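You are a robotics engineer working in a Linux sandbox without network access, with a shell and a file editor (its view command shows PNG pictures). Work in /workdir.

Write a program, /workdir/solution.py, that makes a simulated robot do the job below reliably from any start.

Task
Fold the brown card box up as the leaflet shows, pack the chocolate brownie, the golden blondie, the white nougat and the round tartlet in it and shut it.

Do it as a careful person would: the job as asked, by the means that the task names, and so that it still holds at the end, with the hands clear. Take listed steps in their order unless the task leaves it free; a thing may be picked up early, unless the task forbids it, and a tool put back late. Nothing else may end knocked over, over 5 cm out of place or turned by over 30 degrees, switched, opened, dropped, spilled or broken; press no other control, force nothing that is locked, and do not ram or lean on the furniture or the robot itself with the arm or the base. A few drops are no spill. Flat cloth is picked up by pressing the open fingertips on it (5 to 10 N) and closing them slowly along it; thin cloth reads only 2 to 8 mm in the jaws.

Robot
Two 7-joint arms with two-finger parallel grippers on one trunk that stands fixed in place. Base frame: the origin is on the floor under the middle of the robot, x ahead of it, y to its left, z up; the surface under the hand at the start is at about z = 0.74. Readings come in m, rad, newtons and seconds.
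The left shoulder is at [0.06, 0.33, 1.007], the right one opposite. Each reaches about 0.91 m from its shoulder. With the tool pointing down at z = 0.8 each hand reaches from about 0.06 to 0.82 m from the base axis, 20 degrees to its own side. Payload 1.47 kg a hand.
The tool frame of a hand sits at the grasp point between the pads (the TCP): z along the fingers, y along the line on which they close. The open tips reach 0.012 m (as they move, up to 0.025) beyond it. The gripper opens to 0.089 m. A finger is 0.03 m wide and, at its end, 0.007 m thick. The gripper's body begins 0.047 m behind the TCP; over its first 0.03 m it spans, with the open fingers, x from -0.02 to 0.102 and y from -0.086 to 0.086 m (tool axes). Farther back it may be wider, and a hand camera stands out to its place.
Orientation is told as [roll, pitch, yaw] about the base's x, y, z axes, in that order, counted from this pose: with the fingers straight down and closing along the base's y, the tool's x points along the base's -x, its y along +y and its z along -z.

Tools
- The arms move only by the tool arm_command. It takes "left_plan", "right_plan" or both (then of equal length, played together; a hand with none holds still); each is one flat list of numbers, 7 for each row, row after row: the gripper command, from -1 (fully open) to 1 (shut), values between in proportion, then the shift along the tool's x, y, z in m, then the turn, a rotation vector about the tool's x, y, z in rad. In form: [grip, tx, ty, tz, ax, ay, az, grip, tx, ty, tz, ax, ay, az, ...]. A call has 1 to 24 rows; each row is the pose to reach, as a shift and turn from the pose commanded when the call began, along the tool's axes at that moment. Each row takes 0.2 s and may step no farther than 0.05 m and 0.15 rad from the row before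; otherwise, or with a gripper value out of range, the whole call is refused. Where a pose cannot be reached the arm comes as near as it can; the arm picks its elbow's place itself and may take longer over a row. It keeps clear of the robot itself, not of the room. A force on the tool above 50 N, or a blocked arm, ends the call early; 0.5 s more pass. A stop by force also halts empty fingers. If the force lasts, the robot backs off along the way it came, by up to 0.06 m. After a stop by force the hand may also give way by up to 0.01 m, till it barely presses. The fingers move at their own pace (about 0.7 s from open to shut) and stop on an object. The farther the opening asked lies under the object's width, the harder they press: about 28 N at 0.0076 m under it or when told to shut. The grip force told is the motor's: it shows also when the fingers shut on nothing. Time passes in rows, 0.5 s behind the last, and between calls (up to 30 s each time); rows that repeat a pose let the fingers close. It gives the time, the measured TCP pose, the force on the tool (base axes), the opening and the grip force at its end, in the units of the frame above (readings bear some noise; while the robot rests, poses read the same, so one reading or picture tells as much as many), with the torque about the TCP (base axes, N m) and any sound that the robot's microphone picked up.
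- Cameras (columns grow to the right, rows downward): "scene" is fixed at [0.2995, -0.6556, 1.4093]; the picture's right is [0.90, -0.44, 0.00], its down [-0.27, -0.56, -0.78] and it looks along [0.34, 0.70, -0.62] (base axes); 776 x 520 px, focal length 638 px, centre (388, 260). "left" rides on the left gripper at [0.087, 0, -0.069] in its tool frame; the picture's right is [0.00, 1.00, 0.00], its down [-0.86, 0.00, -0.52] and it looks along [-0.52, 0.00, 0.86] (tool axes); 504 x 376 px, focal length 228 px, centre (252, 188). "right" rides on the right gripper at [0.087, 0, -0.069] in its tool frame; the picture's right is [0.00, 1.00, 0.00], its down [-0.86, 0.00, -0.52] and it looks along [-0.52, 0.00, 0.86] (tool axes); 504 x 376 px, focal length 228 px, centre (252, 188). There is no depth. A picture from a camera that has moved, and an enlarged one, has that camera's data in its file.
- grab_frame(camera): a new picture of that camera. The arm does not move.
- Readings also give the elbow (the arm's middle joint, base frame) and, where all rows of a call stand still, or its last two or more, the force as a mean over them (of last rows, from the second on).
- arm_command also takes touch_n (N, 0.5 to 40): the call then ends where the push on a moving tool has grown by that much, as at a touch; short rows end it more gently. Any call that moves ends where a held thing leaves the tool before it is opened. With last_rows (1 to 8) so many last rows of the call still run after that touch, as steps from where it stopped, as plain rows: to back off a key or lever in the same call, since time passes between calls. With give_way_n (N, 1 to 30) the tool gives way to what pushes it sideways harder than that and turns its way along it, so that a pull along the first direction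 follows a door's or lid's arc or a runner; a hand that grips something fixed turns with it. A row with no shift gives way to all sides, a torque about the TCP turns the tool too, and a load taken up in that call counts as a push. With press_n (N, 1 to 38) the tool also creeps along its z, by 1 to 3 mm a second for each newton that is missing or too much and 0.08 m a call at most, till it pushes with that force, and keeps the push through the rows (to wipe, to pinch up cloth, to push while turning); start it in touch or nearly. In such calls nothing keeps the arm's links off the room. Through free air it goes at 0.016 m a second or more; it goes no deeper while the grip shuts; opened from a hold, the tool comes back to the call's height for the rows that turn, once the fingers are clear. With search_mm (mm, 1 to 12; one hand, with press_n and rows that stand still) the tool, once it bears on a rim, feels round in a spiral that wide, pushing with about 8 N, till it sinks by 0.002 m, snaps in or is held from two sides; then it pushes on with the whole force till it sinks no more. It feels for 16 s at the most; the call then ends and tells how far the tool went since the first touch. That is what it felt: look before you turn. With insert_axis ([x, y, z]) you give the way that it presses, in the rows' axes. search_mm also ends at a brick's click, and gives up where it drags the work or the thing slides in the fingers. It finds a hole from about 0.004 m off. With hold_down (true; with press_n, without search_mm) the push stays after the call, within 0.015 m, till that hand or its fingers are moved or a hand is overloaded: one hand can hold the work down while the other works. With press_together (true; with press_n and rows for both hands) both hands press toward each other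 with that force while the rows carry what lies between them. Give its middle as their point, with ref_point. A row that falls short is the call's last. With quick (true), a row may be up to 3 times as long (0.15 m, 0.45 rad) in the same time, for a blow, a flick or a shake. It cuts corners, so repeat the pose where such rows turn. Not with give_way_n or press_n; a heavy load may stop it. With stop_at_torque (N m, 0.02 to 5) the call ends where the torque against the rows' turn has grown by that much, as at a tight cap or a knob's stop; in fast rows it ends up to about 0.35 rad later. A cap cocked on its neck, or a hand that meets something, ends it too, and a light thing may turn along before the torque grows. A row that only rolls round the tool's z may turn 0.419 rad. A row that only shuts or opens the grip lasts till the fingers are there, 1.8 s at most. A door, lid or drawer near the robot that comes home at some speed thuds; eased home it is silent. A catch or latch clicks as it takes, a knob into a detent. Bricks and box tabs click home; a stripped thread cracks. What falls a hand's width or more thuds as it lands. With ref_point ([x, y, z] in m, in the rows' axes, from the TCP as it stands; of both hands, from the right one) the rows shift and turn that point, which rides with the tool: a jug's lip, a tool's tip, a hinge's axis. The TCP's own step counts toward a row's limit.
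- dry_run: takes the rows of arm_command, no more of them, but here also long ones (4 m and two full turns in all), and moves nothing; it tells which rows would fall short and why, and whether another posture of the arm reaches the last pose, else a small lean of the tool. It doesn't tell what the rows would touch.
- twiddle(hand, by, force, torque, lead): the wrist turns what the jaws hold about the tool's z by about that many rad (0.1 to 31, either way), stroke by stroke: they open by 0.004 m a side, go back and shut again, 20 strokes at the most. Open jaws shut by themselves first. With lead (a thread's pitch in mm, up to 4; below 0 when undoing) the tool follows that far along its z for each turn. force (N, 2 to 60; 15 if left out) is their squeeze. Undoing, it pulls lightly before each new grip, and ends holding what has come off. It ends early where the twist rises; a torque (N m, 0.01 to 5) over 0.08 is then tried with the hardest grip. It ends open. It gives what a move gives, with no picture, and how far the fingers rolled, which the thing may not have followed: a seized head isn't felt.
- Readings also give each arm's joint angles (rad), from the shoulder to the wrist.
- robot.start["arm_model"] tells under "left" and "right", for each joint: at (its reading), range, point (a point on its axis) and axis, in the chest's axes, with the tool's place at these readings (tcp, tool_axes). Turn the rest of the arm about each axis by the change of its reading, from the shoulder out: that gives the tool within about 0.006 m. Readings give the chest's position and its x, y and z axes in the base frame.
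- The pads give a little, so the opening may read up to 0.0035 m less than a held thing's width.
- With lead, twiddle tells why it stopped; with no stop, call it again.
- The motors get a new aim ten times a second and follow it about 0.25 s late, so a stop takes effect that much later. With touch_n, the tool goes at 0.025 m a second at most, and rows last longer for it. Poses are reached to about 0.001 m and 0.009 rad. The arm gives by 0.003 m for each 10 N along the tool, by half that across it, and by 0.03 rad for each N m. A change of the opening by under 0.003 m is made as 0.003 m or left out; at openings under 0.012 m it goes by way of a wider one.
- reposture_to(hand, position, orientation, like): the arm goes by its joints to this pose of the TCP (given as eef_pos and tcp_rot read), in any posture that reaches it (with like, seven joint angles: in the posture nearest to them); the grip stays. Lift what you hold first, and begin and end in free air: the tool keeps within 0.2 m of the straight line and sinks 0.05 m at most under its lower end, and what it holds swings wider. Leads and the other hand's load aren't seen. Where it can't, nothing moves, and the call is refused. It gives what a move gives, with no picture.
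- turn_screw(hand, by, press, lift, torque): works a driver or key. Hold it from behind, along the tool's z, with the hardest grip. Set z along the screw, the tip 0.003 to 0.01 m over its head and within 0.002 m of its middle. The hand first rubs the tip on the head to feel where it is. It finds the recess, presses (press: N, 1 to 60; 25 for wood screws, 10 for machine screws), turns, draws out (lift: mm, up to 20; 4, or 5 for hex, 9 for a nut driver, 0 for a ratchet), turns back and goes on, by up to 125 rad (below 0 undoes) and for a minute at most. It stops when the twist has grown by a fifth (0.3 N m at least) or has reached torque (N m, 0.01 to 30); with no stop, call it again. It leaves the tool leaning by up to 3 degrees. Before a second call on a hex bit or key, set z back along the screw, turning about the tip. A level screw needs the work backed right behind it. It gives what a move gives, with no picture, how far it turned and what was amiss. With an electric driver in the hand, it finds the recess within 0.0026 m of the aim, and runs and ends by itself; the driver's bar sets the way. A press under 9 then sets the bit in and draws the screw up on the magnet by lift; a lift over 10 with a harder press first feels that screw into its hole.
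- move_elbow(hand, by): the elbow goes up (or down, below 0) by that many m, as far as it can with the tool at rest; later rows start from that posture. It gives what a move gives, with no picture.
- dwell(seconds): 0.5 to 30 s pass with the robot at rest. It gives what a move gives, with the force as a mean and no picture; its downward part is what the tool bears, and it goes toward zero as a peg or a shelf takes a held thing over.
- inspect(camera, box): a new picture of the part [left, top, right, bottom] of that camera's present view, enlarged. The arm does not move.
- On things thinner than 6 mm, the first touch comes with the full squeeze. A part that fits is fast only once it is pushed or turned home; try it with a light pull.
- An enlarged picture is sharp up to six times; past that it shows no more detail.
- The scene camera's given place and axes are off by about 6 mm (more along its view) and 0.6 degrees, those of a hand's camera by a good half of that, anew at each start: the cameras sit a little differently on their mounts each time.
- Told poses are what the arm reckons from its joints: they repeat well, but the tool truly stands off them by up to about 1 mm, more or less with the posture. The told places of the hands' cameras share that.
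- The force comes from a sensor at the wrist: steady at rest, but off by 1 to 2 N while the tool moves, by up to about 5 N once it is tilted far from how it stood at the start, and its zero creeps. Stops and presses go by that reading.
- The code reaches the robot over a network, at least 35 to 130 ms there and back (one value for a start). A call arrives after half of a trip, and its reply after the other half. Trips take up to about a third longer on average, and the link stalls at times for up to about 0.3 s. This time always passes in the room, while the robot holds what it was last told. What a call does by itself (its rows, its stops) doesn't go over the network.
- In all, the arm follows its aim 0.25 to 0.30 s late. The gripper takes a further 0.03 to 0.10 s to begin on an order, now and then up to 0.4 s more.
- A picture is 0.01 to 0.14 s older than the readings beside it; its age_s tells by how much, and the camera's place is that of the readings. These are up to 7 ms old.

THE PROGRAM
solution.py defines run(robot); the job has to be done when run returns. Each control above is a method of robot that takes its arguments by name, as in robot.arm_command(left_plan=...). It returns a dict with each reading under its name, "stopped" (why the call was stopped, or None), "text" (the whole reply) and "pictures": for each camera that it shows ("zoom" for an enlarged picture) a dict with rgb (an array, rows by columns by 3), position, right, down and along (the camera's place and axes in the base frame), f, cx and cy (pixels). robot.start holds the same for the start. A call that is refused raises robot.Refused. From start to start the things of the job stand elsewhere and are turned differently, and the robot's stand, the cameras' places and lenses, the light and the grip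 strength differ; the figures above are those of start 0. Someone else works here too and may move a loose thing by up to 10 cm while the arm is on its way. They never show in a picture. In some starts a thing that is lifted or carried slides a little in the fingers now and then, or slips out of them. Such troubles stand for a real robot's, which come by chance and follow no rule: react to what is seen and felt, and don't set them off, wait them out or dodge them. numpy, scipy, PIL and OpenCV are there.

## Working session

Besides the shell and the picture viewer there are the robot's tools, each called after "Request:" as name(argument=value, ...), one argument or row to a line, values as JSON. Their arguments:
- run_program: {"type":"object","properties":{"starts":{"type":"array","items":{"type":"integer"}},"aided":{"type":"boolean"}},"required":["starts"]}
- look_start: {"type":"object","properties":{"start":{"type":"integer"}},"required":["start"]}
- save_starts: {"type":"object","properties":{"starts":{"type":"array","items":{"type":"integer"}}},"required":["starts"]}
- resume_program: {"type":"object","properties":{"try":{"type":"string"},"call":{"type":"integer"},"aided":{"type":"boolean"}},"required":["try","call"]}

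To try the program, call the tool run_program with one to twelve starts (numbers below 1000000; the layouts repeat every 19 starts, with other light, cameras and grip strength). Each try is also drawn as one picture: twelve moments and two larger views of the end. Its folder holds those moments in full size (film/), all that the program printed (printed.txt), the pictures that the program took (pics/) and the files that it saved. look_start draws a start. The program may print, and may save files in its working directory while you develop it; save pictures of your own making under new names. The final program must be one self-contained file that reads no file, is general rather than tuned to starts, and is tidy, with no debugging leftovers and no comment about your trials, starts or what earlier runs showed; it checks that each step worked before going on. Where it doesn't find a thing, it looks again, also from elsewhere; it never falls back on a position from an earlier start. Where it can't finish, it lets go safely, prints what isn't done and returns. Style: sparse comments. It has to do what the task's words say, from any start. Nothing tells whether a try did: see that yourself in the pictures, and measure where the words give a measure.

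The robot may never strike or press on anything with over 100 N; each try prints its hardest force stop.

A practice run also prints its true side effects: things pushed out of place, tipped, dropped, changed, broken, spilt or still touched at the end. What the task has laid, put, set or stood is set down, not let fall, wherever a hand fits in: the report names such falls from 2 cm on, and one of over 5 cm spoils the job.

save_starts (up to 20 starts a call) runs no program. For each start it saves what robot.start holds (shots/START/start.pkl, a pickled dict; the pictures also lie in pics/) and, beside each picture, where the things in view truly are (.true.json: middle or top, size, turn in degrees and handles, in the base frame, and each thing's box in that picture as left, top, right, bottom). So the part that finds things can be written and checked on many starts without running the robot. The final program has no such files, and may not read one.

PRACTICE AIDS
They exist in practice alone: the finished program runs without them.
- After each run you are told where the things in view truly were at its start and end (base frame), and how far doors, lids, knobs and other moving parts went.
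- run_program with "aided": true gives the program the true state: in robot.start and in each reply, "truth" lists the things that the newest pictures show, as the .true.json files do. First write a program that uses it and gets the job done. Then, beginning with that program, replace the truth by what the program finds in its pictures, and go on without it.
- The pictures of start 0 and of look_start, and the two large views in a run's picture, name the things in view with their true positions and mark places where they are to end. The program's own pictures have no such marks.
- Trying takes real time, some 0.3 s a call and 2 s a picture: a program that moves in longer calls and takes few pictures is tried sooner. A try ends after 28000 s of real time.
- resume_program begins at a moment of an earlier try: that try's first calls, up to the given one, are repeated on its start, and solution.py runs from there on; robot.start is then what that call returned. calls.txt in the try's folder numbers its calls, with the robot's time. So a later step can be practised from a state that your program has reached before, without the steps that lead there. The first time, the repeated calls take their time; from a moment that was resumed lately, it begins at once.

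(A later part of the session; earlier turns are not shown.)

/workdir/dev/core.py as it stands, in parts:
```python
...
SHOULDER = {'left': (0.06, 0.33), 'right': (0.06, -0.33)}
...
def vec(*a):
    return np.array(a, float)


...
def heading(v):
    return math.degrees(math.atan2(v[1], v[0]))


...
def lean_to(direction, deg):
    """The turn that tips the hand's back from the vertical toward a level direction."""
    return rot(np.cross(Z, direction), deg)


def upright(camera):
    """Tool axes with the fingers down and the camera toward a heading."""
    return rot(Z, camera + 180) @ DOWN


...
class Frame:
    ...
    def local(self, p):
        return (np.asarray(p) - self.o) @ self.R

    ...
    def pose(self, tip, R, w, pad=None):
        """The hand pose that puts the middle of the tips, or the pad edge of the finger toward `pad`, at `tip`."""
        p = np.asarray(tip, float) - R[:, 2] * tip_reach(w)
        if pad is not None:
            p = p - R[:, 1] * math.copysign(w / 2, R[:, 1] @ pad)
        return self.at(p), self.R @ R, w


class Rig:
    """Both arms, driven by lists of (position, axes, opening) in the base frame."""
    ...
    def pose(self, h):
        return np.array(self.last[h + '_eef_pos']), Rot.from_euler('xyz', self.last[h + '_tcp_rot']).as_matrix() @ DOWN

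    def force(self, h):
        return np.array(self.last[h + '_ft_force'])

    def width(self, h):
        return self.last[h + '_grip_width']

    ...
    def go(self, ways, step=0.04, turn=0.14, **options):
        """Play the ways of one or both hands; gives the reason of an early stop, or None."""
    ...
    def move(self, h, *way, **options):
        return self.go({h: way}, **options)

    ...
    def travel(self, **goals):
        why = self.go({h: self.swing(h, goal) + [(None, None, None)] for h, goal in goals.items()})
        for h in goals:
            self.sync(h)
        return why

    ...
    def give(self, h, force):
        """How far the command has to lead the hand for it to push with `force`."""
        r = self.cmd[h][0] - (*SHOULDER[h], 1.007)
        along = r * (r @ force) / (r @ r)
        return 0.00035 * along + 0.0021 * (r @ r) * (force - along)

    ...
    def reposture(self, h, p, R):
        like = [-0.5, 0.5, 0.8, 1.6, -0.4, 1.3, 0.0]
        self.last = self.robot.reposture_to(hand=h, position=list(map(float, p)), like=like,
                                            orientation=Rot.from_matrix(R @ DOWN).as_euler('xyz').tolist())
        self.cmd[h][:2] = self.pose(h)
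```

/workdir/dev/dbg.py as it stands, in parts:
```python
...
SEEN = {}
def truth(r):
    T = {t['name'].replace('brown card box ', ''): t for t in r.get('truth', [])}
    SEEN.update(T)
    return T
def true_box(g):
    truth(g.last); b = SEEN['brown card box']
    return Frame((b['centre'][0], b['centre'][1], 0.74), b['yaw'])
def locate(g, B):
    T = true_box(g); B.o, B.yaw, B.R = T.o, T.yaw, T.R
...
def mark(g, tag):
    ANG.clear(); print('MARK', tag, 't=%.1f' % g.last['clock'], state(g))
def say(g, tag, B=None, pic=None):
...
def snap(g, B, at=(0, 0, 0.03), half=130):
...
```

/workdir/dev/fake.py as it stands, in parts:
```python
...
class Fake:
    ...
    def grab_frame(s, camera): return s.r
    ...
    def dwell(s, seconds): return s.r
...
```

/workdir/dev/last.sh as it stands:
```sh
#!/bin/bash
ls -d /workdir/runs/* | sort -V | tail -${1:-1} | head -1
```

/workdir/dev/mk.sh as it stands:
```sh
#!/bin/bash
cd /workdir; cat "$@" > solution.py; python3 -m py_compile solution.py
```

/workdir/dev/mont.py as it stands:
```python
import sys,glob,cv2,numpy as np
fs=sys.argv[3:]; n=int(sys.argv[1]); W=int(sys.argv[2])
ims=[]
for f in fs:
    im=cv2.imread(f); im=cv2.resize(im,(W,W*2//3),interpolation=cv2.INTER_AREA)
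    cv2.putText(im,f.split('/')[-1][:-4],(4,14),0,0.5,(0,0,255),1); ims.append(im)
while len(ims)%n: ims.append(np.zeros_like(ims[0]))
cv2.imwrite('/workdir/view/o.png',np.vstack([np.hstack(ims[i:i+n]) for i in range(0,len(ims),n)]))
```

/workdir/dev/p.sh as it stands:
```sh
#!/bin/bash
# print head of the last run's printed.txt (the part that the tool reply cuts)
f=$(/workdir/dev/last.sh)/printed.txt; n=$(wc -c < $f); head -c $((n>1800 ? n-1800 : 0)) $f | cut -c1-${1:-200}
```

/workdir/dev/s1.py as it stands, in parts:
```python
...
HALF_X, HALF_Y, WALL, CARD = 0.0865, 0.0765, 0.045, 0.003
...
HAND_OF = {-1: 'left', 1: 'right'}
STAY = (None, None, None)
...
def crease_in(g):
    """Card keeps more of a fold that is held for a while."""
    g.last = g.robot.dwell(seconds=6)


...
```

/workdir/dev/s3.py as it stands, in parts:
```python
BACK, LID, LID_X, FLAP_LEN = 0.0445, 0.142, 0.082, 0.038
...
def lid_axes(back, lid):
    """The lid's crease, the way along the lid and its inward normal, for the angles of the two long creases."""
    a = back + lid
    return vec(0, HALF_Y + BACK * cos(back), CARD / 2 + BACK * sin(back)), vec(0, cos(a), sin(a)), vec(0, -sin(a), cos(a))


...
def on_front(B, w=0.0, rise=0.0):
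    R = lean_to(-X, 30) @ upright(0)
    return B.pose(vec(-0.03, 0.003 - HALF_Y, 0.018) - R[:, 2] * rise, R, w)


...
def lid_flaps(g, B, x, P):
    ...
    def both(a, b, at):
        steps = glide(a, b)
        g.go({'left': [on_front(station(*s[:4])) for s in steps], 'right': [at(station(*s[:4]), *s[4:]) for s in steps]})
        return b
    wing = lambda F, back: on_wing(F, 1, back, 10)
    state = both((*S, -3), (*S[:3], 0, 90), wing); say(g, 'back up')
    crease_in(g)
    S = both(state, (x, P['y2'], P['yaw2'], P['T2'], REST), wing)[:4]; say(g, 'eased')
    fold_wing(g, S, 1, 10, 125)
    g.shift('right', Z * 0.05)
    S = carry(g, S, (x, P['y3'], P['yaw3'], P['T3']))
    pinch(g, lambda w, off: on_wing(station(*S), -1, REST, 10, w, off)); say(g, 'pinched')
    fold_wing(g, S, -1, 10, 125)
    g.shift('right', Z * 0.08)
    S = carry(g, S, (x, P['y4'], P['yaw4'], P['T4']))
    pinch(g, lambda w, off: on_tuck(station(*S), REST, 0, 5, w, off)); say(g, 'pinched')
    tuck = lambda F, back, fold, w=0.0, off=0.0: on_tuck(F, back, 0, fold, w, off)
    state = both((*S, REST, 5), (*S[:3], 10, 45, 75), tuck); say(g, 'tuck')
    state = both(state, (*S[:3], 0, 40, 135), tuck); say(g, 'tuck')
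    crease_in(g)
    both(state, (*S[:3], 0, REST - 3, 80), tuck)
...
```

View /workdir/view/o.png

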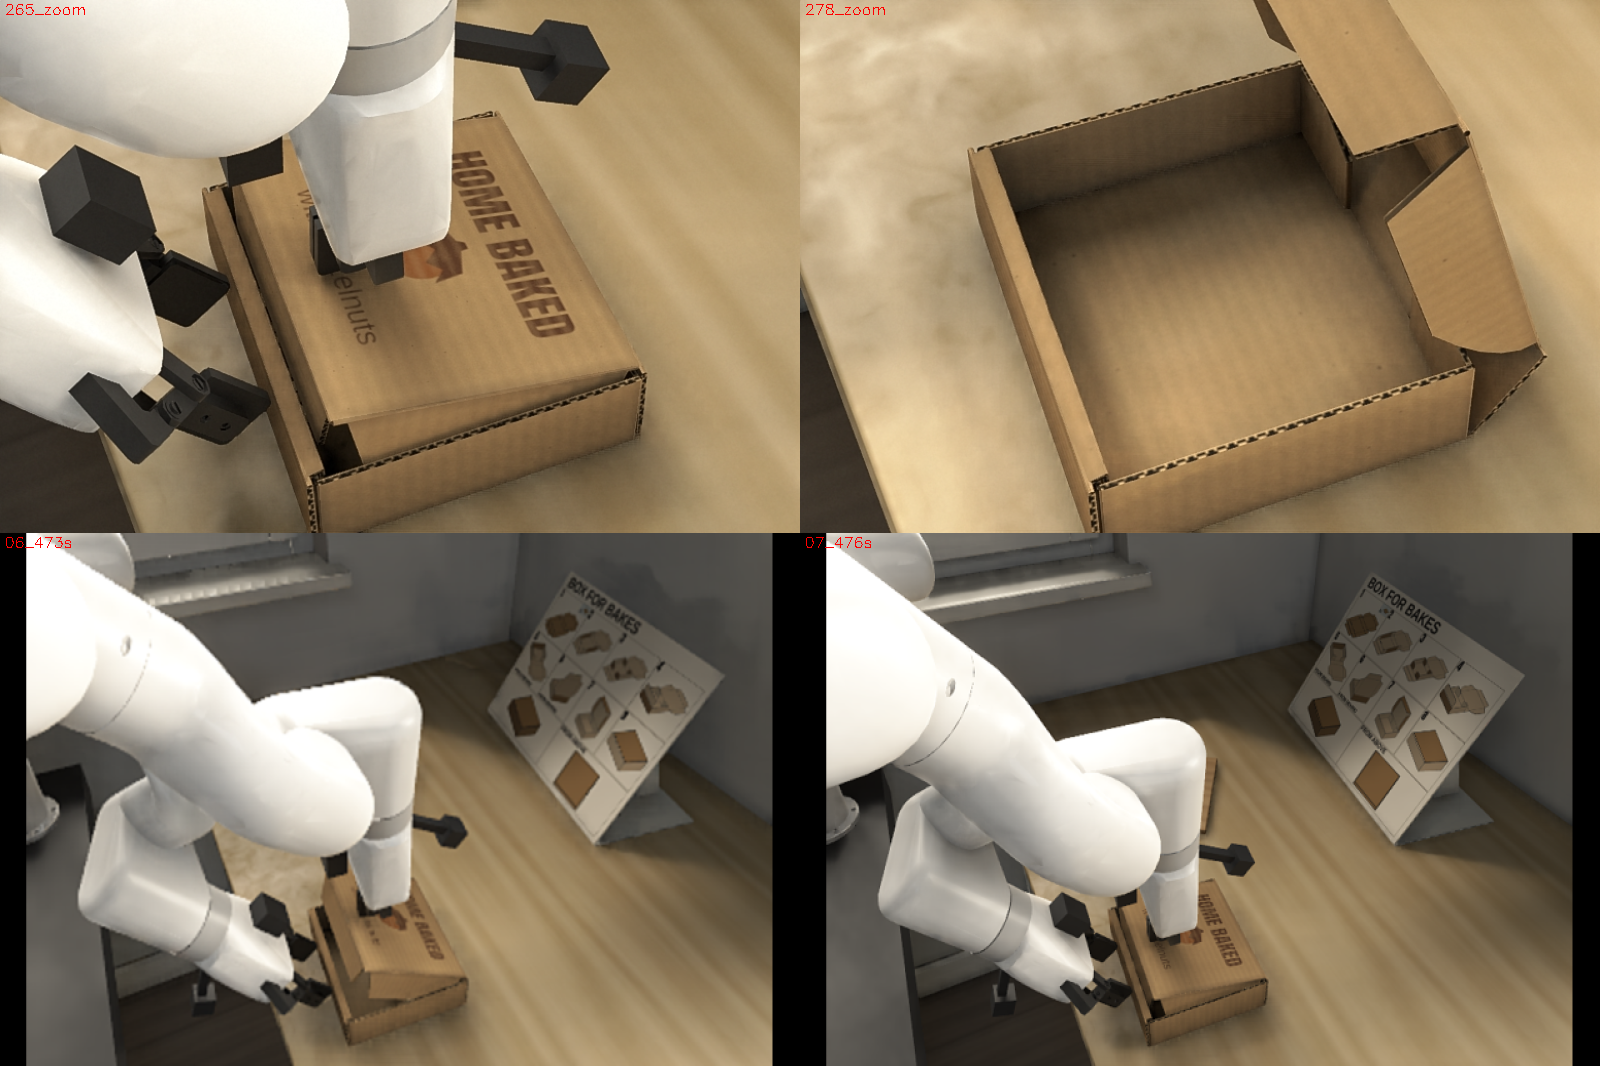

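```bash
cd /workdir; for r in 039 041 042; do echo "== $r"; cut -c1-220 runs/${r}_start0/printed.txt | tail -22; done; sed -n '/^def lid_flaps/,$p' runs/039_start0/solution.py | sed -n '32,120p'
```

```text
== 039
MARK start t=364.8 iw=103 lbe=96 llw=73 ls=89 lf=79 rbe=94 rlw=73 rs=89 wt=75 box[0.497, -0.187, 0.741] -95.0 0
astride: bw=45 llw=91 rlw=133 box[0.494, -0.173, 0.742] -93.0 1 |l F[-1 -1  2] e[-1  0  0] w34 |r F[ 3 -1  0] e[0 0 0] w34 
   MOVED in go 6 ['left', 'right'] [0.495, -0.176, 0.742] -93.0
squeezed: rlw=137 box[0.495, -0.176, 0.742] -93.0 0 |l F[3 1 3] e[ 1  1 -1] w34 |r F[-1 -2  2] e[-2 -1  1] w32 
   MOVED in go 7 ['left', 'right'] [0.508, -0.222, 0.741] -104.0
off: bw=38 llw=68 lid=3 rlw=117 box[0.508, -0.222, 0.741] -104.0 0 |l F[ 1 -1  2] e[0 0 0] w34 |r F[1 0 2] e[-1  0  1] w36 
up: fw=90 llw=75 rlw=172 box[0.42, -0.139, 0.909] -94.0 83 
25: bw=58 lid=5 box[0.416, -0.117, 0.904] -95.0 87 |l F[ 0 -4 -2] e[-1  0 -3] w60 |r F[1 3 2] e[1 1 3] w8 
40: bw=91 lid=9 box[0.445, -0.117, 0.894] -98.0 94 |l F[ -4 -12 -11] e[ -3  -6 -12] w60 |r F[ 5 12 11] e[ 4  8 12] w8 
50: lid=43 box[0.476, -0.13, 0.884] -80.0 101 |l F[-12 -15 -15] e[-11  -6 -16] w62 |r F[13 15 16] e[ 7 10 15] w8 
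== 041
72: bw=91 fw=90 iw=104 llw=87 ls=89 lid=72 lf=79 rbe=94 rlw=87 rs=89 wt=75 box[0.498, -0.188, 0.741] -95.0 0 
   MOVED in go 2 ['left'] [0.504, -0.19, 0.741] -95.0
tuck: lf=86 box[0.504, -0.19, 0.741] -95.0 0 |l F[ 0 -7  1] e[ 2 -4  0] w60 |r F[1 6 0] e[1 3 1] w0 
80: bw=88 lid=79 lf=75 box[0.505, -0.19, 0.741] -95.0 0 |l F[ 1 -5 -3] e[ 1 -2  1] w60 |r F[ 1  7 10] e[1 7 9] w0 
   MOVED in go 4 ['left'] [0.502, -0.189, 0.742] -95.0
84: bw=91 lid=83 lf=54 rfe=90 box[0.502, -0.189, 0.741] -95.0 0 |r F[2 0 2] e[0 0 1] w0 
87: lid=85 lf=38 |r F[ 2 -1  6] e[0 1 3] w0 
89: lid=88 lf=19 |r F[3 0 7] e[0 2 4] w0 
91: bw=88 lid=91 lf=-11 |r F[ 1 -1 11] e[0 3 5] w0 
93: lid=92 lf=-44 |r F[ 3 -3 14] e[0 2 7] w0 
   MOVED in go 10 ['right'] [0.497, -0.188, 0.741] -95.0
MARK shut t=466.7 bw=82 fw=90 iw=104 llw=88 ls=89 lid=64 lf=-6 rfe=90 rlw=87 rs=89 wt=75 box[0.497, -0.188, 0.741] -95.0 0
end: lbe=89 lid=56 box[0.496, -0.188, 0.741] -95.0 0 
== 042
   SHORT: left hand out of reach, approached as far as the arm can: row 1 (row 1: the arm would meet the other arm; short by 0.003 m and 0.0 rad)
4:  |l F[-1 -5  1] e[0 0 0] w60 |r F[1 4 0] e[1 2 1] w0 
   SHORT: left hand out of reach, approached as far as the arm can: row 1 (row 1: the arm would meet the other arm; short by 0.003 m and 0.0 rad)
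5:  |l F[-1 -5  1] e[0 0 0] w60 |r F[1 4 0] e[1 2 1] w0 
   SHORT: left hand out of reach, approached as far as the arm can: row 1 (row 1: the arm would meet the other arm; short by 0.003 m and 0.0 rad)
6:  |l F[-1 -5  1] e[0 0 0] w60 |r F[2 4 0] e[1 2 1] w0 
   SHORT: left hand out of reach, approached as far as the arm can: row 1 (row 1: the arm would meet the other arm; short by 0.003 m and 0.0 rad)
7:  |l F[-1 -5  1] e[0 0 0] w60 |r F[1 4 0] e[1 2 1] w0 
   SHORT: left hand out of reach, approached as far as the arm can: row 1 (row 1: the arm would meet the other arm; short by 0.003 m and 0.0 rad)
8:  |l F[-1 -5  1] e[0 0 0] w60 |r F[2 4 0] e[1 2 1] w0 
down:  |l F[ 1 -4 -2] e[-1  0 -3] w60 |r F[1 3 3] e[0 2 2] w0 
down: lid=76 |l F[ 0 -4 -3] e[-1  0 -3] w60 |r F[1 3 4] e[1 2 2] w0 
down: bw=88 lid=78 lf=75 |l F[ 0 -2 -1] e[-1  1 -1] w60 |r F[2 3 9] e[1 4 6] w0 
   MOVED in go 16 ['right'] [0.487, -0.188, 0.741] -95.0
84: bw=91 iw=104 lid=83 lf=55 rbe=94 rfe=90 box[0.487, -0.188, 0.741] -95.0 0 |l F[1 0 1] e[0 2 1] w60 |r F[1 1 2] e[0 0 1] w0 
87: lid=86 lf=38 |l F[1 0 1] e[0 2 1] w60 |r F[ 2 -1  5] e[0 0 2] w0 
89: bw=89 lid=89 lf=19 |l F[1 0 1] e[0 2 1] w60 |r F[2 0 7] e[0 2 3] w0 
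91: lid=90 lf=-3 |l F[1 0 1] e[0 2 1] w60 |r F[ 2  0 12] e[0 2 6] w0 
93: lid=92 lf=-44 |l F[0 0 1] e[0 2 1] w60 |r F[ 3 -2 15] e[0 2 6] w0 
   MOVED in go 21 ['right'] [0.483, -0.188, 0.741] -95.0
MARK shut t=477.0 bw=81 fw=90 iw=104 llw=88 ls=89 lid=63 lf=-6 rbe=89 rfe=90 rlw=87 rs=89 wt=75 box[0.483, -0.188, 0.741] -95.0 0
end: lbe=89 lid=56 


def astride(B, side, back, lid, inset=0.011, behind=0.0, w=0.029):
    """A hand at the lid's side: one pad on the lid's outside, the other fingertip on the wing."""
    o, along, inward = lid_axes(back, lid)
    R = lean_to(-side * X, 15) @ np.column_stack([along, np.cross(-side * X, along), -side * X])
    return B.pose(o + along * 0.085 + side * (LID_X - inset) * X - inward * (CARD / 2 + behind), R, w, -inward)


def behind_lid(B, back, lid, rise=0.0):
    """The right hand's shut fingers, their narrow side against the outside of the lid."""
    o, along, inward = lid_axes(back, lid)
    touch = o + along * LID - Z * 0.015 if back + lid < 90 else o + along * (LID - 0.015)
    return B.pose(touch - inward * CARD / 2 + vec(0.0, 0.015, rise), lean_to(X, 10) @ upright(90), 0)


def before_front(B, y, z, tilt=25):
    R = lean_to(-Y, tilt) @ upright(-90)
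    return B.pose(vec(0, y, z) + R[:, 0] * 0.015, R, 0.06)


def squeeze_wings(g, B, rest):
    def both(*a, **k):
        return {h: astride(B, side, *a, **k) for side, h in HAND_OF.items()}
    def play(*steps, **k):
        g.go({h: [s[h] for s in steps] for h in HANDS}, **k)
    g.travel(**{h: (p + Z * 0.08, R, w) for h, (p, R, w) in both(rest, 0, -0.06, 0.007).items()})
    play(both(rest, 0, -0.04, 0.007), both(rest, 0, -0.015, 0.007))
    play(both(rest, 0, 0.008, 0.007), both(rest + 5, 0, 0.02, 0, 0.032), both(rest + 5, 0, 0.04, 0, 0.034), step=0.006); say(g, 'astride', B)
    play(both(rest + 5, 0, 0.04, 0, 0.026), both(rest + 5, 0, 0.04, 0, 0.026)); say(g, 'squeezed', B)
    crease_in(g)
    play(both(rest + 3, 0, 0.03, 0, 0.034), both(rest, 0, 0.0, 0.002, 0.034), both(rest, 0, -0.04, 0.002, 0.034), step=0.01); say(g, 'off', B)
    g.go({h: [(g.cmd[h][0] + Z * 0.12, None, None)] for h in HANDS})


def shut(g, B):
    g.travel(left=before_front(B, -0.11, 0.1, 40), right=behind_lid(B, 30, 0, 0.13))
    g.go({'left': [before_front(B, -0.095, 0.036, 40), before_front(B, -0.079, 0.036, 40)], 'right': [behind_lid(B, 30, 0)]}, step=0.02)
    g.move('right', *[behind_lid(B, 30 + 60 * t, 8 * t) for t in np.linspace(0, 1, 10)]); say(g, 'up', B)
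    for a in (25, 40, 50, 58, 66):
        g.move('right', behind_lid(B, 90, a - 8), behind_lid(B, 90, a - 4), behind_lid(B, 90, a), step=0.008); say(g, a, B)
        if g.force('right')[2] > 12: return
    snap(g, B, (0, 0, 0.05), 150)
    g.move('left', before_front(B, -0.09, 0.036, 40), before_front(B, -0.09, 0.064, 50), before_front(B, -0.064, 0.064, 50), step=0.008); say(g, 'tuck', B)
    g.go({'right': [behind_lid(B, 90, a) for a in (70, 74, 78)], 'left': [before_front(B, -0.065, z, 50) for z in (0.062, 0.06, 0.058)]}); say(g, 78, B)
    snap(g, B, (0, 0, 0.05), 150)
    if g.force('right')[2] > 12: return
    g.move('left', before_front(B, -0.11, 0.06, 40))
    for a in (84, 88, 90, 92):
        g.move('right', behind_lid(B, 90, a), step=0.005); say(g, a, B)
    crease_in(g)
    g.shift('right', Z * 0.1, step=0.01); mark(g, 'shut')
    g.travel(left=(vec(0.4, 0.25, 1.0), upright(0), 0), right=(vec(0.42, -0.1, 1.05), upright(0), 0))
    g.last = g.robot.dwell(seconds=10)
    snap(g, B, (0, 0, 0.03), 130); say(g, 'end', B, 'scene')


def run(robot):
    g = Rig(robot)
    g.last = {**g.last, 'truth': robot.grab_frame(camera='scene')['truth']}
    if g.last['clock'] < 1:
        for h, y in (('left', 0.25), ('right', -0.3)):
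            g.reposture(h, (0.45, y, 0.98), upright(0))
    g.shift('left', Z * 0.03)
    B = true_box(g)
    g.travel(left=(vec(0.45, 0.05, 0.98), upright(0), 0.03), right=(vec(0.5, -0.4, 1.0), upright(0), 0.03))
    mark(g, 'start')
    squeeze_wings(g, B, 40)
    locate(g, B)
    shut(g, B)
```

```bash
cd /workdir/dev; cp s4.py old2_s4.py
sed -i 's/fold_wing(g, S, 1, 10, 125)/fold_wing(g, S, 1, 10, 95)/; s/fold_wing(g, S, -1, 10, 125)/fold_wing(g, S, -1, 10, 95)/' s3.py
cat > s4.py <<'E'


def astride(B, side, back, lid, w, rise=0.0, lean=38):
    """A hand over the lid's side edge: its inner fingertip on the lid, the outer one beside the wing."""
    o, along, inward = lid_axes(back, lid)
    touch = o + along * LID - Z * 0.015 if back + lid < 90 else o + along * (LID - 0.017)
    R = lean_to(side * X, lean) @ upright(90 - 4 * side)
    return B.pose(touch - inward * CARD / 2 + vec(side * 0.0457, 0.015, rise), R, w, -side * X)


def before_front(B, y, z):
    R = lean_to(-Y, 48) @ upright(90)
    return B.pose(vec(0.02, y, z) - R[:, 0] * 0.015, R, 0.078)


def raise_lid(g, B):
    g.travel(left=before_front(B, -0.11, 0.12), right=astride(B, 1, 30, 0, 0.08, 0.13))
    g.go({'left': [before_front(B, -0.095, 0.04), before_front(B, -0.079, 0.04)], 'right': [astride(B, 1, 30, 0, 0.08)]}, step=0.02)
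    g.move('right', *[astride(B, 1, 30 + 60 * t, 8 * t, 0.08) for t in np.linspace(0, 1, 10)]); say(g, 'up', B)
    g.move('right', *[astride(B, 1, 90, a, 0.08) for a in range(12, 37, 4)]); say(g, 'leaning', B)


def wings_in(g, B):
    p, R, w = astride(B, -1, 90, 36, 0.08)
    g.move('left', before_front(B, -0.11, 0.06), B.pose((-0.1, -0.12, 0.13), lean_to(-X - Y, 45) @ upright(90), 0.08),
           (p + B.R @ (-0.03, 0.02, 0.04), R, w))
    g.move('left', (p, R, w), step=0.015); say(g, 'astride', B)
    def both(*steps):
        ways = {}
        for side, h in HAND_OF.items():
            poses = [astride(B, side, 90, lid, w) for lid, w, _ in steps]
            ways[h] = [(p + g.give(h, B.R @ X * -side * s[2]), R, w) for (p, R, w), s in zip(poses, steps)]
        return g.go(ways)
    both(*[(36, w, f) for w, f in ((0.072, 0), (0.064, 1), (0.058, 2), (0.053, 4), (0.048, 6), (0.048, 7), (0.048, 7))]); say(g, 'squeezed', B)
    snap(g, B, (0, 0, 0.08), 150)
    for a in (45, 54, 63, 70):
        both(*[(a - d, 0.048, 7) for d in (6, 3, 0)]); say(g, a, B)
    crease_in(g)
    snap(g, B, (0, 0, 0.08), 150)
    both((70, 0.052, 3), (70, 0.058, 0), (70, 0.064, 0)); say(g, 'released', B)
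    g.go({h: [(g.cmd[h][0] + B.R @ (side * 0.03, 0, 0.1), None, None)] for side, h in HAND_OF.items()}, step=0.02); say(g, 'off', B)
    g.last = g.robot.dwell(seconds=10)
    say(g, 'later', B, 'scene')
E
cat > s5.py <<'E'


BAKES = {'chocolate brownie': 0.048, 'golden blondie': 0.048, 'white nougat': 0.048, 'round tartlet': 0.052}
PLACES = [(0.034, 0.031), (-0.034, 0.031), (0.034, -0.026), (-0.034, -0.026)]


def find_bake(g, name):
    truth(g.last); t = SEEN[name]
    return vec(*t['centre'][:2], 0.75), t['yaw']


def pack_one(g, B, name, place):
    h, size = 'left', BAKES[name]
    foot, yaw = find_bake(g, name)
    away = heading(foot[:2] - SHOULDER[h])
    F = Frame(foot, (yaw - away + 135) % 90 - 45 + away - 90)
    R = lean_to(-Y, 15) @ upright(90)
    g.travel(left=F.pose((0, 0, 0.07), R, 0.068))
    g.move(h, F.pose((0, 0, 0.009), R, 0.068), step=0.02)
    for w in (size + 0.0005, size - 0.0005, size - 0.0012):
        g.move(h, F.pose((0, 0, 0.009), R, size + 0.006), STAY, F.pose((0, 0, 0.009), R, w), STAY, STAY, STAY)
        print(name, w, g.width(h), g.last['left_grip_force'])
    g.move(h, F.pose((0, 0, 0.02), R, w), F.pose((0, 0, 0.075), R, w), step=0.012)
    print('   lifted', g.width(h), g.last['left_grip_force'], g.force(h), truth(g.last)[name]['centre'])
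    S = lean_to(-np.sign(place[0]) * X, 6) @ R
    g.travel(left=B.pose((*place, 0.085), S, w))
    g.move(h, B.pose((*place, 0.03), S, w), step=0.015)
    g.move(h, B.pose((*place, 0.0145), S, w), step=0.005); say(g, 'down', B)
    g.move(h, B.pose((*place, 0.0145), S, size + 0.005), STAY, STAY)
    g.move(h, B.pose(vec(*place, 0.0145) - S[:, 2] * 0.075, S, size + 0.005), step=0.015)
    t = truth(g.last)[name]; say(g, 'left', B); print('   placed', B.local(t['centre']), t['yaw'] - B.yaw, t['tilt'])


def pack(g, B):
    for name, place in zip(BAKES, PLACES):
        pack_one(g, B, name, place)
E
cat > r9.py <<'E'


def run(robot):
    g = Rig(robot)
    g.last = {**g.last, 'truth': robot.grab_frame(camera='scene')['truth']}
    B = true_box(g)
    if g.last['clock'] < 1:
        for h, y in (('left', 0.25), ('right', -0.3)):
            g.reposture(h, (0.45, y, 0.98), upright(0))
    g.travel(right=(vec(0.42, -0.42, 1.05), upright(0), 0.04))
    import os
    P = dict(y1=-0.15, yaw1=-115, T1=45, y2=-0.15, yaw2=-100, T2=30, y3=-0.25, yaw3=-85, T3=38, y4=-0.18, yaw4=-95, T4=40)
    B = lid_flaps(g, B, float(os.environ.get('GX', 0.42)), P)
    mark(g, 'flaps')
    g.move('left', on_front(B, 0.03), STAY, STAY, on_front(B, 0.03, 0.09))
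    g.travel(right=(vec(0.42, -0.45, 1.05), upright(0), 0.04))
    locate(g, B) if g.last['clock'] > 200 else None
    pack(g, B)
    mark(g, 'packed')
    locate(g, B) if g.last['clock'] > 300 else None
    raise_lid(g, B)
    wings_in(g, B)
E
cd ..; dev/mk.sh dev/core.py dev/dbg.py dev/s1.py dev/s2.py dev/s3.py dev/s4.py dev/s5.py dev/r9.py; python3 dev/fake.py 0 2>&1 | grep -v MARK | tail -30
```

```text
   !! carry:491<lid_flaps:520<run:637 LOW 16
   !! both:524<lid_flaps:527<run:637 LOW 19
   !! pinch:498<lid_flaps:533<run:637 ARM 2
   !! pinch:499<lid_flaps:533<run:637 ARM 4
   !! fold_wing:509<lid_flaps:534<run:637 ARM 7
   !! both:524<lid_flaps:540<run:637 ARM -5
   !! both:524<lid_flaps:542<run:637 ARM -5
chocolate brownie 0.0485 0.0485 0.1
chocolate brownie 0.0475 0.04750000000000001 0.1
chocolate brownie 0.0468 0.046799999999999994 0.1
   lifted 0.046799999999999994 0.1 [0. 0. 0.] [0.665, 0.176, 0.76]
   placed [-0.376  0.135  0.02 ] 246.0 0
golden blondie 0.0485 0.0485 0.1
golden blondie 0.0475 0.04750000000000001 0.1
golden blondie 0.0468 0.046799999999999994 0.1
   lifted 0.046799999999999994 0.1 [0. 0. 0.] [0.589, 0.224, 0.76]
   placed [-0.4172  0.0551  0.02  ] 236.0 0
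white nougat 0.0485 0.0485 0.1
white nougat 0.0475 0.04750000000000001 0.1
white nougat 0.0468 0.046799999999999994 0.1
   lifted 0.046799999999999994 0.1 [0. 0. 0.] [0.617, 0.1, 0.76]
   placed [-0.2961  0.0938  0.02  ] 239.0 0
round tartlet 0.0525 0.05249999999999999 0.1
round tartlet 0.0515 0.0515 0.1
round tartlet 0.0508 0.0508 0.1
   lifted 0.0508 0.1 [0. 0. 0.] [0.541, 0.148, 0.76]
   placed [-0.3373  0.014   0.02  ] 242.0 0
time 180 calls 96
```

Request:
resume_program(
  try="034_start0",
  call=123,
  aided=true,
)

```text
start 0: the program crashed; ended at 382 s after 54 calls; force stops 0; side effects: none; picture: runs/044_start0/film.png
truly, at the start (base frame, m): brown card box middle [0.552, -0.172, 0.741], turned -98.0 degrees; chocolate brownie middle [0.665, 0.176, 0.76], turned 151.0 degrees; brown card box inside top [0.553, -0.172, 0.743], turned -98.0 degrees; golden blondie middle [0.589, 0.224, 0.76], turned 141.0 degrees; white nougat middle [0.617, 0.1, 0.76], turned 144.0 degrees; round tartlet middle [0.541, 0.148, 0.76], turned 147.0 degrees; square board middle [0.603, 0.162, 0.745], turned 147.0 degrees; brown card box inner wall middle [0.403, -0.151, 0.741], turned to 0.0 degrees (shut 90.0, open 0.0); brown card box wall top middle [0.428, -0.154, 0.741], turned to -0.0 degrees (shut 90.0, open 0.0); brown card box left front ear middle [0.466, -0.05, 0.741], turned to -0.0 degrees (shut 90.0, open 0.0); brown card box front wall middle [0.453, -0.158, 0.741], turned to -0.0 degrees (shut 90.0, open 0.0); brown card box right front ear middle [0.436, -0.266, 0.741], turned to -0.0 degrees (shut 90.0, open 0.0); brown card box left side middle [0.567, -0.063, 0.741], turned to 0.0 degrees (shut 90.0, open 0.0); brown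 card box right side middle [0.537, -0.28, 0.741], turned to 0.0 degrees (shut 90.0, open 0.0); brown card box left back ear middle [0.664, -0.077, 0.741], turned to 0.0 degrees (shut 90.0, open 0.0); brown card box back wall middle [0.65, -0.185, 0.741], turned to -0.0 degrees (shut 90.0, open 0.0)
truly, at the end (base frame, m): brown card box middle [0.497, -0.188, 0.741], turned -95.0 degrees; chocolate brownie middle [0.524, -0.223, 0.753], turned 174.0 degrees; brown card box inside top [0.498, -0.188, 0.743], turned -95.0 degrees; brown card box wall top middle [0.423, -0.181, 0.787], turned to 75.6 degrees (shut 90.0, open 0.0); brown card box right side middle [0.489, -0.274, 0.764], turned to 88.8 degrees (shut 90.0, open 0.0); brown card box right back ear middle [0.562, -0.255, 0.764], turned to 94.1 degrees (shut 90.0, open 0.0); brown card box inner wall middle [0.427, -0.181, 0.766], turned to 103.2 degrees (shut 90.0, open 0.0); brown card box front wall middle [0.42, -0.181, 0.764], turned to 89.6 degrees (shut 90.0, open 0.0); brown card box back wall middle [0.59, -0.196, 0.756], turned to 40.4 degrees (shut 90.0, open 0.0); brown card box left back ear middle [0.573, -0.133, 0.764], turned to 95.7 degrees (shut 90.0, open 0.0); brown card box left side middle [0.505, -0.101, 0.764], turned to 88.8 degrees (shut 90.0, open 0.0); brown card box left front ear middle [0.429, -0.123, 0.765], turned to 89.6 degrees (shut 90.0, open 0.0); brown card box lid middle [0.661, -0.202, 0.817], turned to 0.2 degrees (shut 90.0, open 0.0); brown card box right lid wing middle [0.646, -0.294, 0.83], turned to 54.1 degrees (shut 90.0, open 0.0); brown card box lid flap middle [0.706, -0.207, 0.879], turned to 78.9 degrees (shut 90.0, open 0.0)
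truly, parts that move: brown card box inner wall turns from 90 (shut) to 0 (open) degrees: 0 at the start, 0 to 103.2 on the way, 103.2 at the end; brown card box wall top turns from 90 (shut) to 0 (open) degrees: -0 at the start, -0 to 79 on the way, 75.6 at the end; brown card box left front ear turns from 90 (shut) to 0 (open) degrees: -0 at the start, -0 to 89.6 on the way, 89.6 at the end; brown card box front wall turns from 90 (shut) to 0 (open) degrees: -0 at the start, -0 to 90 on the way, 89.6 at the end; brown card box right front ear turns from 90 (shut) to 0 (open) degrees: -0 at the start, -0 to 89.6 on the way, 89.6 at the end; brown card box left side turns from 90 (shut) to 0 (open) degrees: 0 at the start, 0 to 88.8 on the way, 88.8 at the end; brown card box right side turns from 90 (shut) to 0 (open) degrees: 0 at the start, 0 to 88.8 on the way, 88.8 at the end; brown card box left back ear turns from 90 (shut) to 0 (open) degrees: 0 at the start, 0 to 95.7 on the way, 95.7 at the end
front: fw=90 iw=102 lbe=96 lfe=90 ls=89 rbe=94 rfe=90 rs=89 wt=79 box[0.549, -0.171, 0.742] -98.0 0 
tipped: bw=-2 box[0.499, -0.173, 0.796] -115.0 45 
pinched: rlw=9 |r F[ 0 -2  0] e[ 0 -1  1] w3 
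back up: bw=86 lid=4 box[0.52, -0.183, 0.742] -115.0 0 |l F[-2  3  3] e[-1  1  1] w10 |r F[ 1 -4  0] e[ 0 -1  1] w3 
eased: bw=47 lid=-2 box[0.487, -0.161, 0.78] -100.0 30 |r F[ 0 -2  0] e[0 0 1] w3 
35: bw=45 rlw=34 box[0.486, -0.162, 0.78] -100.0 30 |r F[ 0 -2 -1] e[ 0 -1  1] w3 
65: lid=1 rlw=64 |l F[0 1 2] e[0 1 0] w10 |r F[ 1 -2 -1] e[-1 -1  0] w3 
95: rlw=94 
left wing: lid=-1 rlw=54 box[0.487, -0.162, 0.78] -100.0 30 |l F[ 0 -1  2] e[0 0 0] w10 
pinched: llw=10 box[0.481, -0.245, 0.788] -85.0 38 
35: llw=34 |l F[ 0 -1  2] e[-1  1  1] w10 
65: llw=65 |l F[ 0 -2  2] e[-1  0  1] w10 
95: llw=95 
left wing: llw=54 
pinched: lf=4 box[0.48, -0.185, 0.79] -95.0 40 |l F[0 0 2] e[-1  1  1] w10 
tuck: lid=3 lf=73 box[0.496, -0.187, 0.754] -95.0 9 |l F[1 1 4] e[-1  1  2] w10 |r F[ 1 -2  1] e[0 0 1] w3 
tuck: bw=39 lf=134 wt=77 box[0.498, -0.186, 0.741] -94.0 0 |l F[-1  1  6] e[0 1 2] w10 |r F[ 3 -2  2] e[1 1 2] w3 
tuck left: bw=40 iw=103 lid=0 lf=79 box[0.497, -0.188, 0.742] -95.0 0 |l F[0 0 3] e[0 0 1] w10 
MARK flaps t=355.4 bw=40 fw=90 iw=103 lbe=96 lfe=90 ls=89 lf=79 rbe=94 rfe=90 rlw=54 rs=89 wt=77
chocolate brownie 0.0485 0.0484 0.1
chocolate brownie 0.0475 0.0479 1.5
chocolate brownie 0.0468 0.0473 0.6
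   lifted 0.0476 1.0 [ 0.  -0.3  0.5] [0.665, 0.176, 0.826]
down: llw=54 wt=76 box[0.497, -0.188, 0.741] -95.0 0 |l F[1 0 3] e[0 1 2] w48 
left:  
   placed [0.0325 0.0299 0.013 ] 269.0 0
Traceback (most recent call last):
  File "solution.py", line 642, in run
    pack(g, B)
    ~~~~^^^^^^
  File "solution.py", line 624, in pack
    pack_one(g, B, name, place)
    ~~~~~~~~^^^^^^^^^^^^^^^^^^^
  File "solution.py", line 602, in pack_one
    foot, yaw = find_bake(g, name)
                ~~~~~~~~~^^^^^^^^^
  File "solution.py", line 596, in find_bake
    truth(g.last); t = SEEN[name]
                       ~~~~^^^^^^
KeyError: 'golden blondie'
```

```bash
cd /workdir; tail -22 runs/044_start0/calls.txt | cut -c1-150
cat > dev/s5.py <<'E'


BAKES = {'chocolate brownie': 0.048, 'golden blondie': 0.048, 'white nougat': 0.048, 'round tartlet': 0.052}
PLACES = [(0.034, 0.031), (-0.034, 0.031), (0.034, -0.026), (-0.034, -0.026)]


def find_bake(g, name):
    if name not in SEEN:
        g.travel(left=(vec(0.5, 0.17, 0.95), upright(0), 0.068))
        truth(g.robot.grab_frame(camera='left'))
    t = SEEN[name]
    return vec(*t['centre'][:2], 0.75), t['yaw']


def pack_one(g, B, name, place):
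    h, size = 'left', BAKES[name]
    foot, yaw = find_bake(g, name)
    away = heading(foot[:2] - SHOULDER[h])
    F = Frame(foot, (yaw - away + 135) % 90 - 45 + away - 90)
    R = lean_to(-Y, 15) @ upright(90)
    g.travel(left=F.pose((0, 0, 0.07), R, 0.068))
    g.move(h, F.pose((0, 0, 0.009), R, 0.068), step=0.02)
    for d in (-0.0005, 0.001, 0.002, 0.003, 0.004, 0.005):
        w = size - d
        g.move(h, F.pose((0, 0, 0.009), R, size + 0.006), STAY, F.pose((0, 0, 0.009), R, w), STAY, STAY, STAY)
        f = g.last['left_grip_force']; a = g.width(h); g.last = g.robot.dwell(seconds=1)
        print(name[:6], round(w, 4), a, f, g.width(h), g.last['left_grip_force'])
        if f > 3: break
    g.move(h, F.pose((0, 0, 0.02), R, w), F.pose((0, 0, 0.075), R, w), step=0.012)
    print('   lifted', g.width(h), g.last['left_grip_force'], g.force(h))
    S = lean_to(-np.sign(place[0]) * X, 6) @ R
    g.travel(left=B.pose((*place, 0.085), S, w))
    g.move(h, B.pose((*place, 0.03), S, w), step=0.015)
    g.move(h, B.pose((*place, 0.0155), S, w), step=0.005); say(g, 'down', B)
    g.move(h, B.pose((*place, 0.0155), S, size + 0.005), STAY, STAY)
    g.move(h, B.pose(vec(*place, 0.0155) - S[:, 2] * 0.075, S, size + 0.005), step=0.015)
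    t = truth(g.last)[name]; say(g, 'left', B); print('   placed', B.local(t['centre']), t['yaw'] - B.yaw, t['tilt'])


def pack(g, B):
    for name, place in zip(BAKES, PLACES):
        pack_one(g, B, name, place)
E
cat > dev/r9.py <<'E'


def run(robot):
    g = Rig(robot)
    g.last = {**g.last, 'truth': robot.grab_frame(camera='scene')['truth']}
    B = true_box(g)
    pack(g, B)
    mark(g, 'packed')
    locate(g, B) if g.last['clock'] > 300 else None
    raise_lid(g, B)
    wings_in(g, B)
E
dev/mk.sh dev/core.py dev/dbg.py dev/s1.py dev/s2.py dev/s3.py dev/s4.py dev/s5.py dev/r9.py
```

```text
156 330.9 s arm_command
157 334.1 s arm_command
158 335.7 s arm_command
159 338.7 s arm_command
160 341.3 s arm_command
161 343.7 s arm_command
162 350.3 s dwell
163 352.6 s arm_command
164 355.4 s arm_command
165 357.6 s arm_command
166 360.8 s arm_command
167 363.8 s arm_command
168 365.2 s arm_command
169 367.1 s arm_command
170 369.1 s arm_command
171 370.9 s arm_command
172 372.8 s arm_command
173 376.0 s arm_command
174 377.4 s arm_command
175 378.8 s arm_command
176 380.2 s arm_command
177 382.0 s arm_command
```

Request:
resume_program(
  try="044_start0",
  call=166,
  aided=true,
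)

```text
start 0: the program ran to its end; ended at 551 s after 102 calls; force stops 0; side effects: none; picture: runs/045_start0/film.png
truly, at the start (base frame, m): brown card box middle [0.552, -0.172, 0.741], turned -98.0 degrees; chocolate brownie middle [0.665, 0.176, 0.76], turned 151.0 degrees; brown card box inside top [0.553, -0.172, 0.743], turned -98.0 degrees; golden blondie middle [0.589, 0.224, 0.76], turned 141.0 degrees; white nougat middle [0.617, 0.1, 0.76], turned 144.0 degrees; round tartlet middle [0.541, 0.148, 0.76], turned 147.0 degrees; square board middle [0.603, 0.162, 0.745], turned 147.0 degrees; brown card box inner wall middle [0.403, -0.151, 0.741], turned to 0.0 degrees (shut 90.0, open 0.0); brown card box wall top middle [0.428, -0.154, 0.741], turned to -0.0 degrees (shut 90.0, open 0.0); brown card box left front ear middle [0.466, -0.05, 0.741], turned to -0.0 degrees (shut 90.0, open 0.0); brown card box front wall middle [0.453, -0.158, 0.741], turned to -0.0 degrees (shut 90.0, open 0.0); brown card box right front ear middle [0.436, -0.266, 0.741], turned to -0.0 degrees (shut 90.0, open 0.0); brown card box left side middle [0.567, -0.063, 0.741], turned to 0.0 degrees (shut 90.0, open 0.0); brown card box right side middle [0.537, -0.28, 0.741], turned to 0.0 degrees (shut 90.0, open 0.0); brown card box left back ear middle [0.664, -0.077, 0.741], turned to 0.0 degrees (shut 90.0, open 0.0); brown card box back wall middle [0.65, -0.185, 0.741], turned to -0.0 degrees (shut 90.0, open 0.0)
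truly, at the end (base frame, m): brown card box middle [0.464, -0.186, 0.741], turned -96.0 degrees; golden blondie middle [0.502, -0.155, 0.753], turned 174.0 degrees; white nougat middle [0.435, -0.216, 0.753], turned 175.0 degrees; round tartlet middle [0.541, 0.149, 0.76], turned 147.0 degrees; brown card box right lid wing middle [0.455, -0.268, 0.796], turned to 86.7 degrees (shut 90.0, open 0.0); brown card box lid middle [0.473, -0.187, 0.811], turned to 69.2 degrees (shut 90.0, open 0.0); brown card box left side middle [0.473, -0.099, 0.764], turned to 88.7 degrees (shut 90.0, open 0.0); brown card box right side middle [0.454, -0.272, 0.764], turned to 88.8 degrees (shut 90.0, open 0.0); brown card box lid flap middle [0.397, -0.178, 0.82], turned to 78.8 degrees (shut 90.0, open 0.0); brown card box right back ear middle [0.528, -0.255, 0.764], turned to 94.3 degrees (shut 90.0, open 0.0); brown card box wall top middle [0.391, -0.178, 0.787], turned to 75.6 degrees (shut 90.0, open 0.0); brown card box back wall middle [0.54, -0.194, 0.764], turned to 90.6 degrees (shut 90.0, open 0.0); brown card box inner wall middle [0.394, -0.178, 0.766], turned to 103.2 degrees (shut 90.0, open 0.0); brown card box front wall middle [0.387, -0.177, 0.764], turned to 89.6 degrees (shut 90.0, open 0.0); square board middle [0.603, 0.162, 0.745], turned 147.0 degrees
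truly, parts that move: brown card box inner wall turns from 90 (shut) to 0 (open) degrees: 0 at the start, 0 to 103.2 on the way, 103.2 at the end; brown card box wall top turns from 90 (shut) to 0 (open) degrees: -0 at the start, -0 to 79 on the way, 75.6 at the end; brown card box left front ear turns from 90 (shut) to 0 (open) degrees: -0 at the start, -0 to 89.6 on the way, 89.6 at the end; brown card box front wall turns from 90 (shut) to 0 (open) degrees: -0 at the start, -0 to 90 on the way, 89.6 at the end; brown card box right front ear turns from 90 (shut) to 0 (open) degrees: -0 at the start, -0 to 89.6 on the way, 89.6 at the end; brown card box left side turns from 90 (shut) to 0 (open) degrees: 0 at the start, 0 to 88.8 on the way, 88.7 at the end; brown card box right side turns from 90 (shut) to 0 (open) degrees: 0 at the start, 0 to 88.8 on the way, 88.8 at the end; brown card box left back ear turns from 90 (shut) to 0 (open) degrees: 0 at the start, 0 to 95.7 on the way, 95.5 at the end
5 1.3 0.0465 1.2
   STOP: stopped in row 6 (left hand): the held thing left the tool; the commanded pose is now the measured o
golden 0.045 0.0451 1.6 0.0451 0.7
golden 0.044 0.0448 1.0 0.0448 1.2
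golden 0.043 0.0437 1.6 0.0437 2.6
   lifted 0.0437 2.1 [-0.7 -0.2  0.3]
down:  
left:  
   placed [-0.0338  0.0312  0.013 ] 270.0 0
white  0.0485 0.0487 0.0 0.0487 0.2
white  0.047 0.0473 0.1 0.0473 0.3
white  0.046 0.0468 0.9 0.0468 1.1
white  0.045 0.0451 1.5 0.0451 0.9
white  0.044 0.0448 1.4 0.0448 1.5
white  0.043 0.0437 2.2 0.0437 1.9
   lifted 0.0437 2.1 [-0.1 -0.7  0.4]
down:  
left:  |l F[0 0 0] e[-2  1 -1] w53 
   placed [ 0.0337 -0.0292  0.013 ] 271.0 0
round  0.0525 0.0529 0.0 0.0529 0.1
round  0.051 0.0507 0.1 0.0507 0.4
round  0.05 0.0501 1.0 0.0501 0.8
round  0.049 0.0496 0.5 0.0496 0.6
   STOP: stopped in row 6 (left hand): the held thing left the tool; the commanded pose is now the measured o
round  0.048 0.0484 1.3 0.0484 1.0
round  0.047 0.0479 1.3 0.0476 1.3
   STOP: stopped in row 2 (left hand): the held thing left the tool; the commanded pose is now the measured o
   lifted 0.0468 0.0 [-0.4 -0.4  1.1]
down:  
left:  
   placed [-0.3396  0.0145  0.02  ] 242.0 0
MARK packed t=505.6 bw=40 fw=90 iw=103 lbe=96 ls=89 rbe=94 rfe=90 rs=89 wt=76
up: lid=7 lf=79 rlw=54 box[0.496, -0.187, 0.741] -95.0 0 
leaning: lid=34 box[0.496, -0.188, 0.742] -96.0 0 |r F[0 1 0] e[0 0 2] w80 
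   MOVED in go 62 ['left'] [0.489, -0.189, 0.741] -99.0
astride: bw=91 llw=54 box[0.488, -0.189, 0.741] -99.0 0 |l F[0 0 2] e[ 1  0 -1] w79 
squeezed: llw=91 lid=27 rlw=80 box[0.475, -0.185, 0.742] -98.0 1 |l F[-7  0  2] e[-3  2 -2] w48 |r F[ 7 -1  0] e[4 0 1] w49 
   MOVED in go 65 ['left', 'right'] [0.471, -0.185, 0.741] -97.0
   STOP: stopped in row 3 (left hand): the held thing left the tool; the commanded pose is now the measured o
45: lid=36 rlw=73 box[0.471, -0.185, 0.741] -97.0 0 |l F[-3 -1  3] e[0 0 0] w48 |r F[5 0 0] e[0 0 0] w48 stopped in row 3 (left hand): the held thing left 
54: llw=97 lid=48 rlw=85 box[0.47, -0.185, 0.742] -97.0 0 |l F[-7 -1  1] e[-2  1 -1] w48 |r F[7 1 2] e[3 1 1] w49 
63: llw=99 lid=60 box[0.467, -0.185, 0.742] -97.0 0 |l F[-5 -1  0] e[-1  1 -1] w48 |r F[7 0 2] e[2 2 1] w49 
70: llw=102 lid=70 rlw=87 box[0.465, -0.184, 0.742] -97.0 1 |l F[-6 -1  0] e[-1  1 -2] w48 |r F[7 1 2] e[2 1 1] w48 
released: llw=87 box[0.464, -0.186, 0.741] -96.0 0 |l F[ 0 -1  2] e[2 0 0] w64 |r F[1 0 0] e[-2  0 -1] w64 
off:  
later:  |l F[ 0 -1  2] e[ 2  0 -1] w64
```

```bash
cd /workdir; dev/p.sh; ls runs/045_start0/pics | grep png; tail -25 runs/045_start0/calls.txt | cut -c1-100; python3 dev/mont.py 2 800 $(ls runs/045_start0/pics/*zoom.png) runs/045_start0/film/09* runs/045_start0/film/11*
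```

```text
chocol 0.0485 0.0484 0.0 0.0484 0.0
chocol 0.047 0.0479 1.1 0.0479 1.2
chocol 0.046 0.0465 0.6 0.0465 1.2
chocol 0.045 0.0451 1.0 0.0451 1.3
chocol 0.044 0.0448 1.4 0.0448 1.1
chocol 0.043 0.0437 1.8 0.0437 2.2
   lifted 0.0437 2.2 [ 0.  -0.1  0.7]
down: bw=40 fw=90 iw=103 lbe=96 lfe=90 ls=89 rbe=94 rfe=90 rlw=54 rs=89 wt=76 box[0.497, -0.188, 0.741] -95.0 0 
left:  
   placed [0.0343 0.0321 0.013 ] 270.0 0
golden 0.0485 0.0484 0.1 0.0484 0.0
golden 0.047 0.0479 1.0 0.0479 1.7
golden 0.046 0.0465 1.3 0.0465 1.2
   STOP: stopped in row 6 (left hand): the held thing left the tool; the commanded pose is now the measured o
golden 0.045 0.0451 1.6 0.0451 0.7
golden 0.044 0.0448 1.0 0.0448 1.2
golden 0.043 0.0437 1.6 0.0437 2.6
   lifted 0.0437 2.1 [-0.7 -0.2  0.3]
down:  
left:  
   placed [-0.0338  0.0312  0.013 ] 270.0 0
white  0.0485 0.0487 0.0 0.0487 0.2
white  0.047 0.0473 0.1 0.0473 0.3
white  0.046 0.0468 0.9 0.0468 1.1
white  0.045 0.0451 1.5 0.0451 0.9
white  0.044 0.0448 1.4 0.0448 1.5
white  0.043 0.0437 2.2 0.0437 1.9
   lifted 0.0437 2.1 [-0.1 -0.7  0.4]
down:  
left:  |l F[0 0 0] e[-2  1 -1] w53 
   placed [ 0.0337 -0.0292  0.013 ] 271.0 0
round  0.0525 0.0529 0.0 0.0529 0
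207_scene.png
231_left.png
304_scene.png
305_zoom.png
311_zoom.png
315_scene.png
244 497.7 s arm_command
245 500.1 s arm_command
246 501.5 s arm_command
247 502.7 s arm_command
248 504.0 s arm_command
249 505.6 s arm_command
250 508.6 s arm_command
251 510.6 s arm_command
252 513.2 s arm_command
253 515.2 s arm_command
254 520.2 s arm_command
255 521.6 s arm_command
256 523.7 s arm_command
257 523.8 s grab_frame
258 523.9 s inspect
259 525.5 s arm_command
260 526.7 s arm_command
261 527.9 s arm_command
262 529.2 s arm_command
263 535.8 s dwell
264 535.9 s inspect
265 537.9 s arm_command
266 539.8 s arm_command
267 550.4 s dwell
268 550.5 s grab_frame
```

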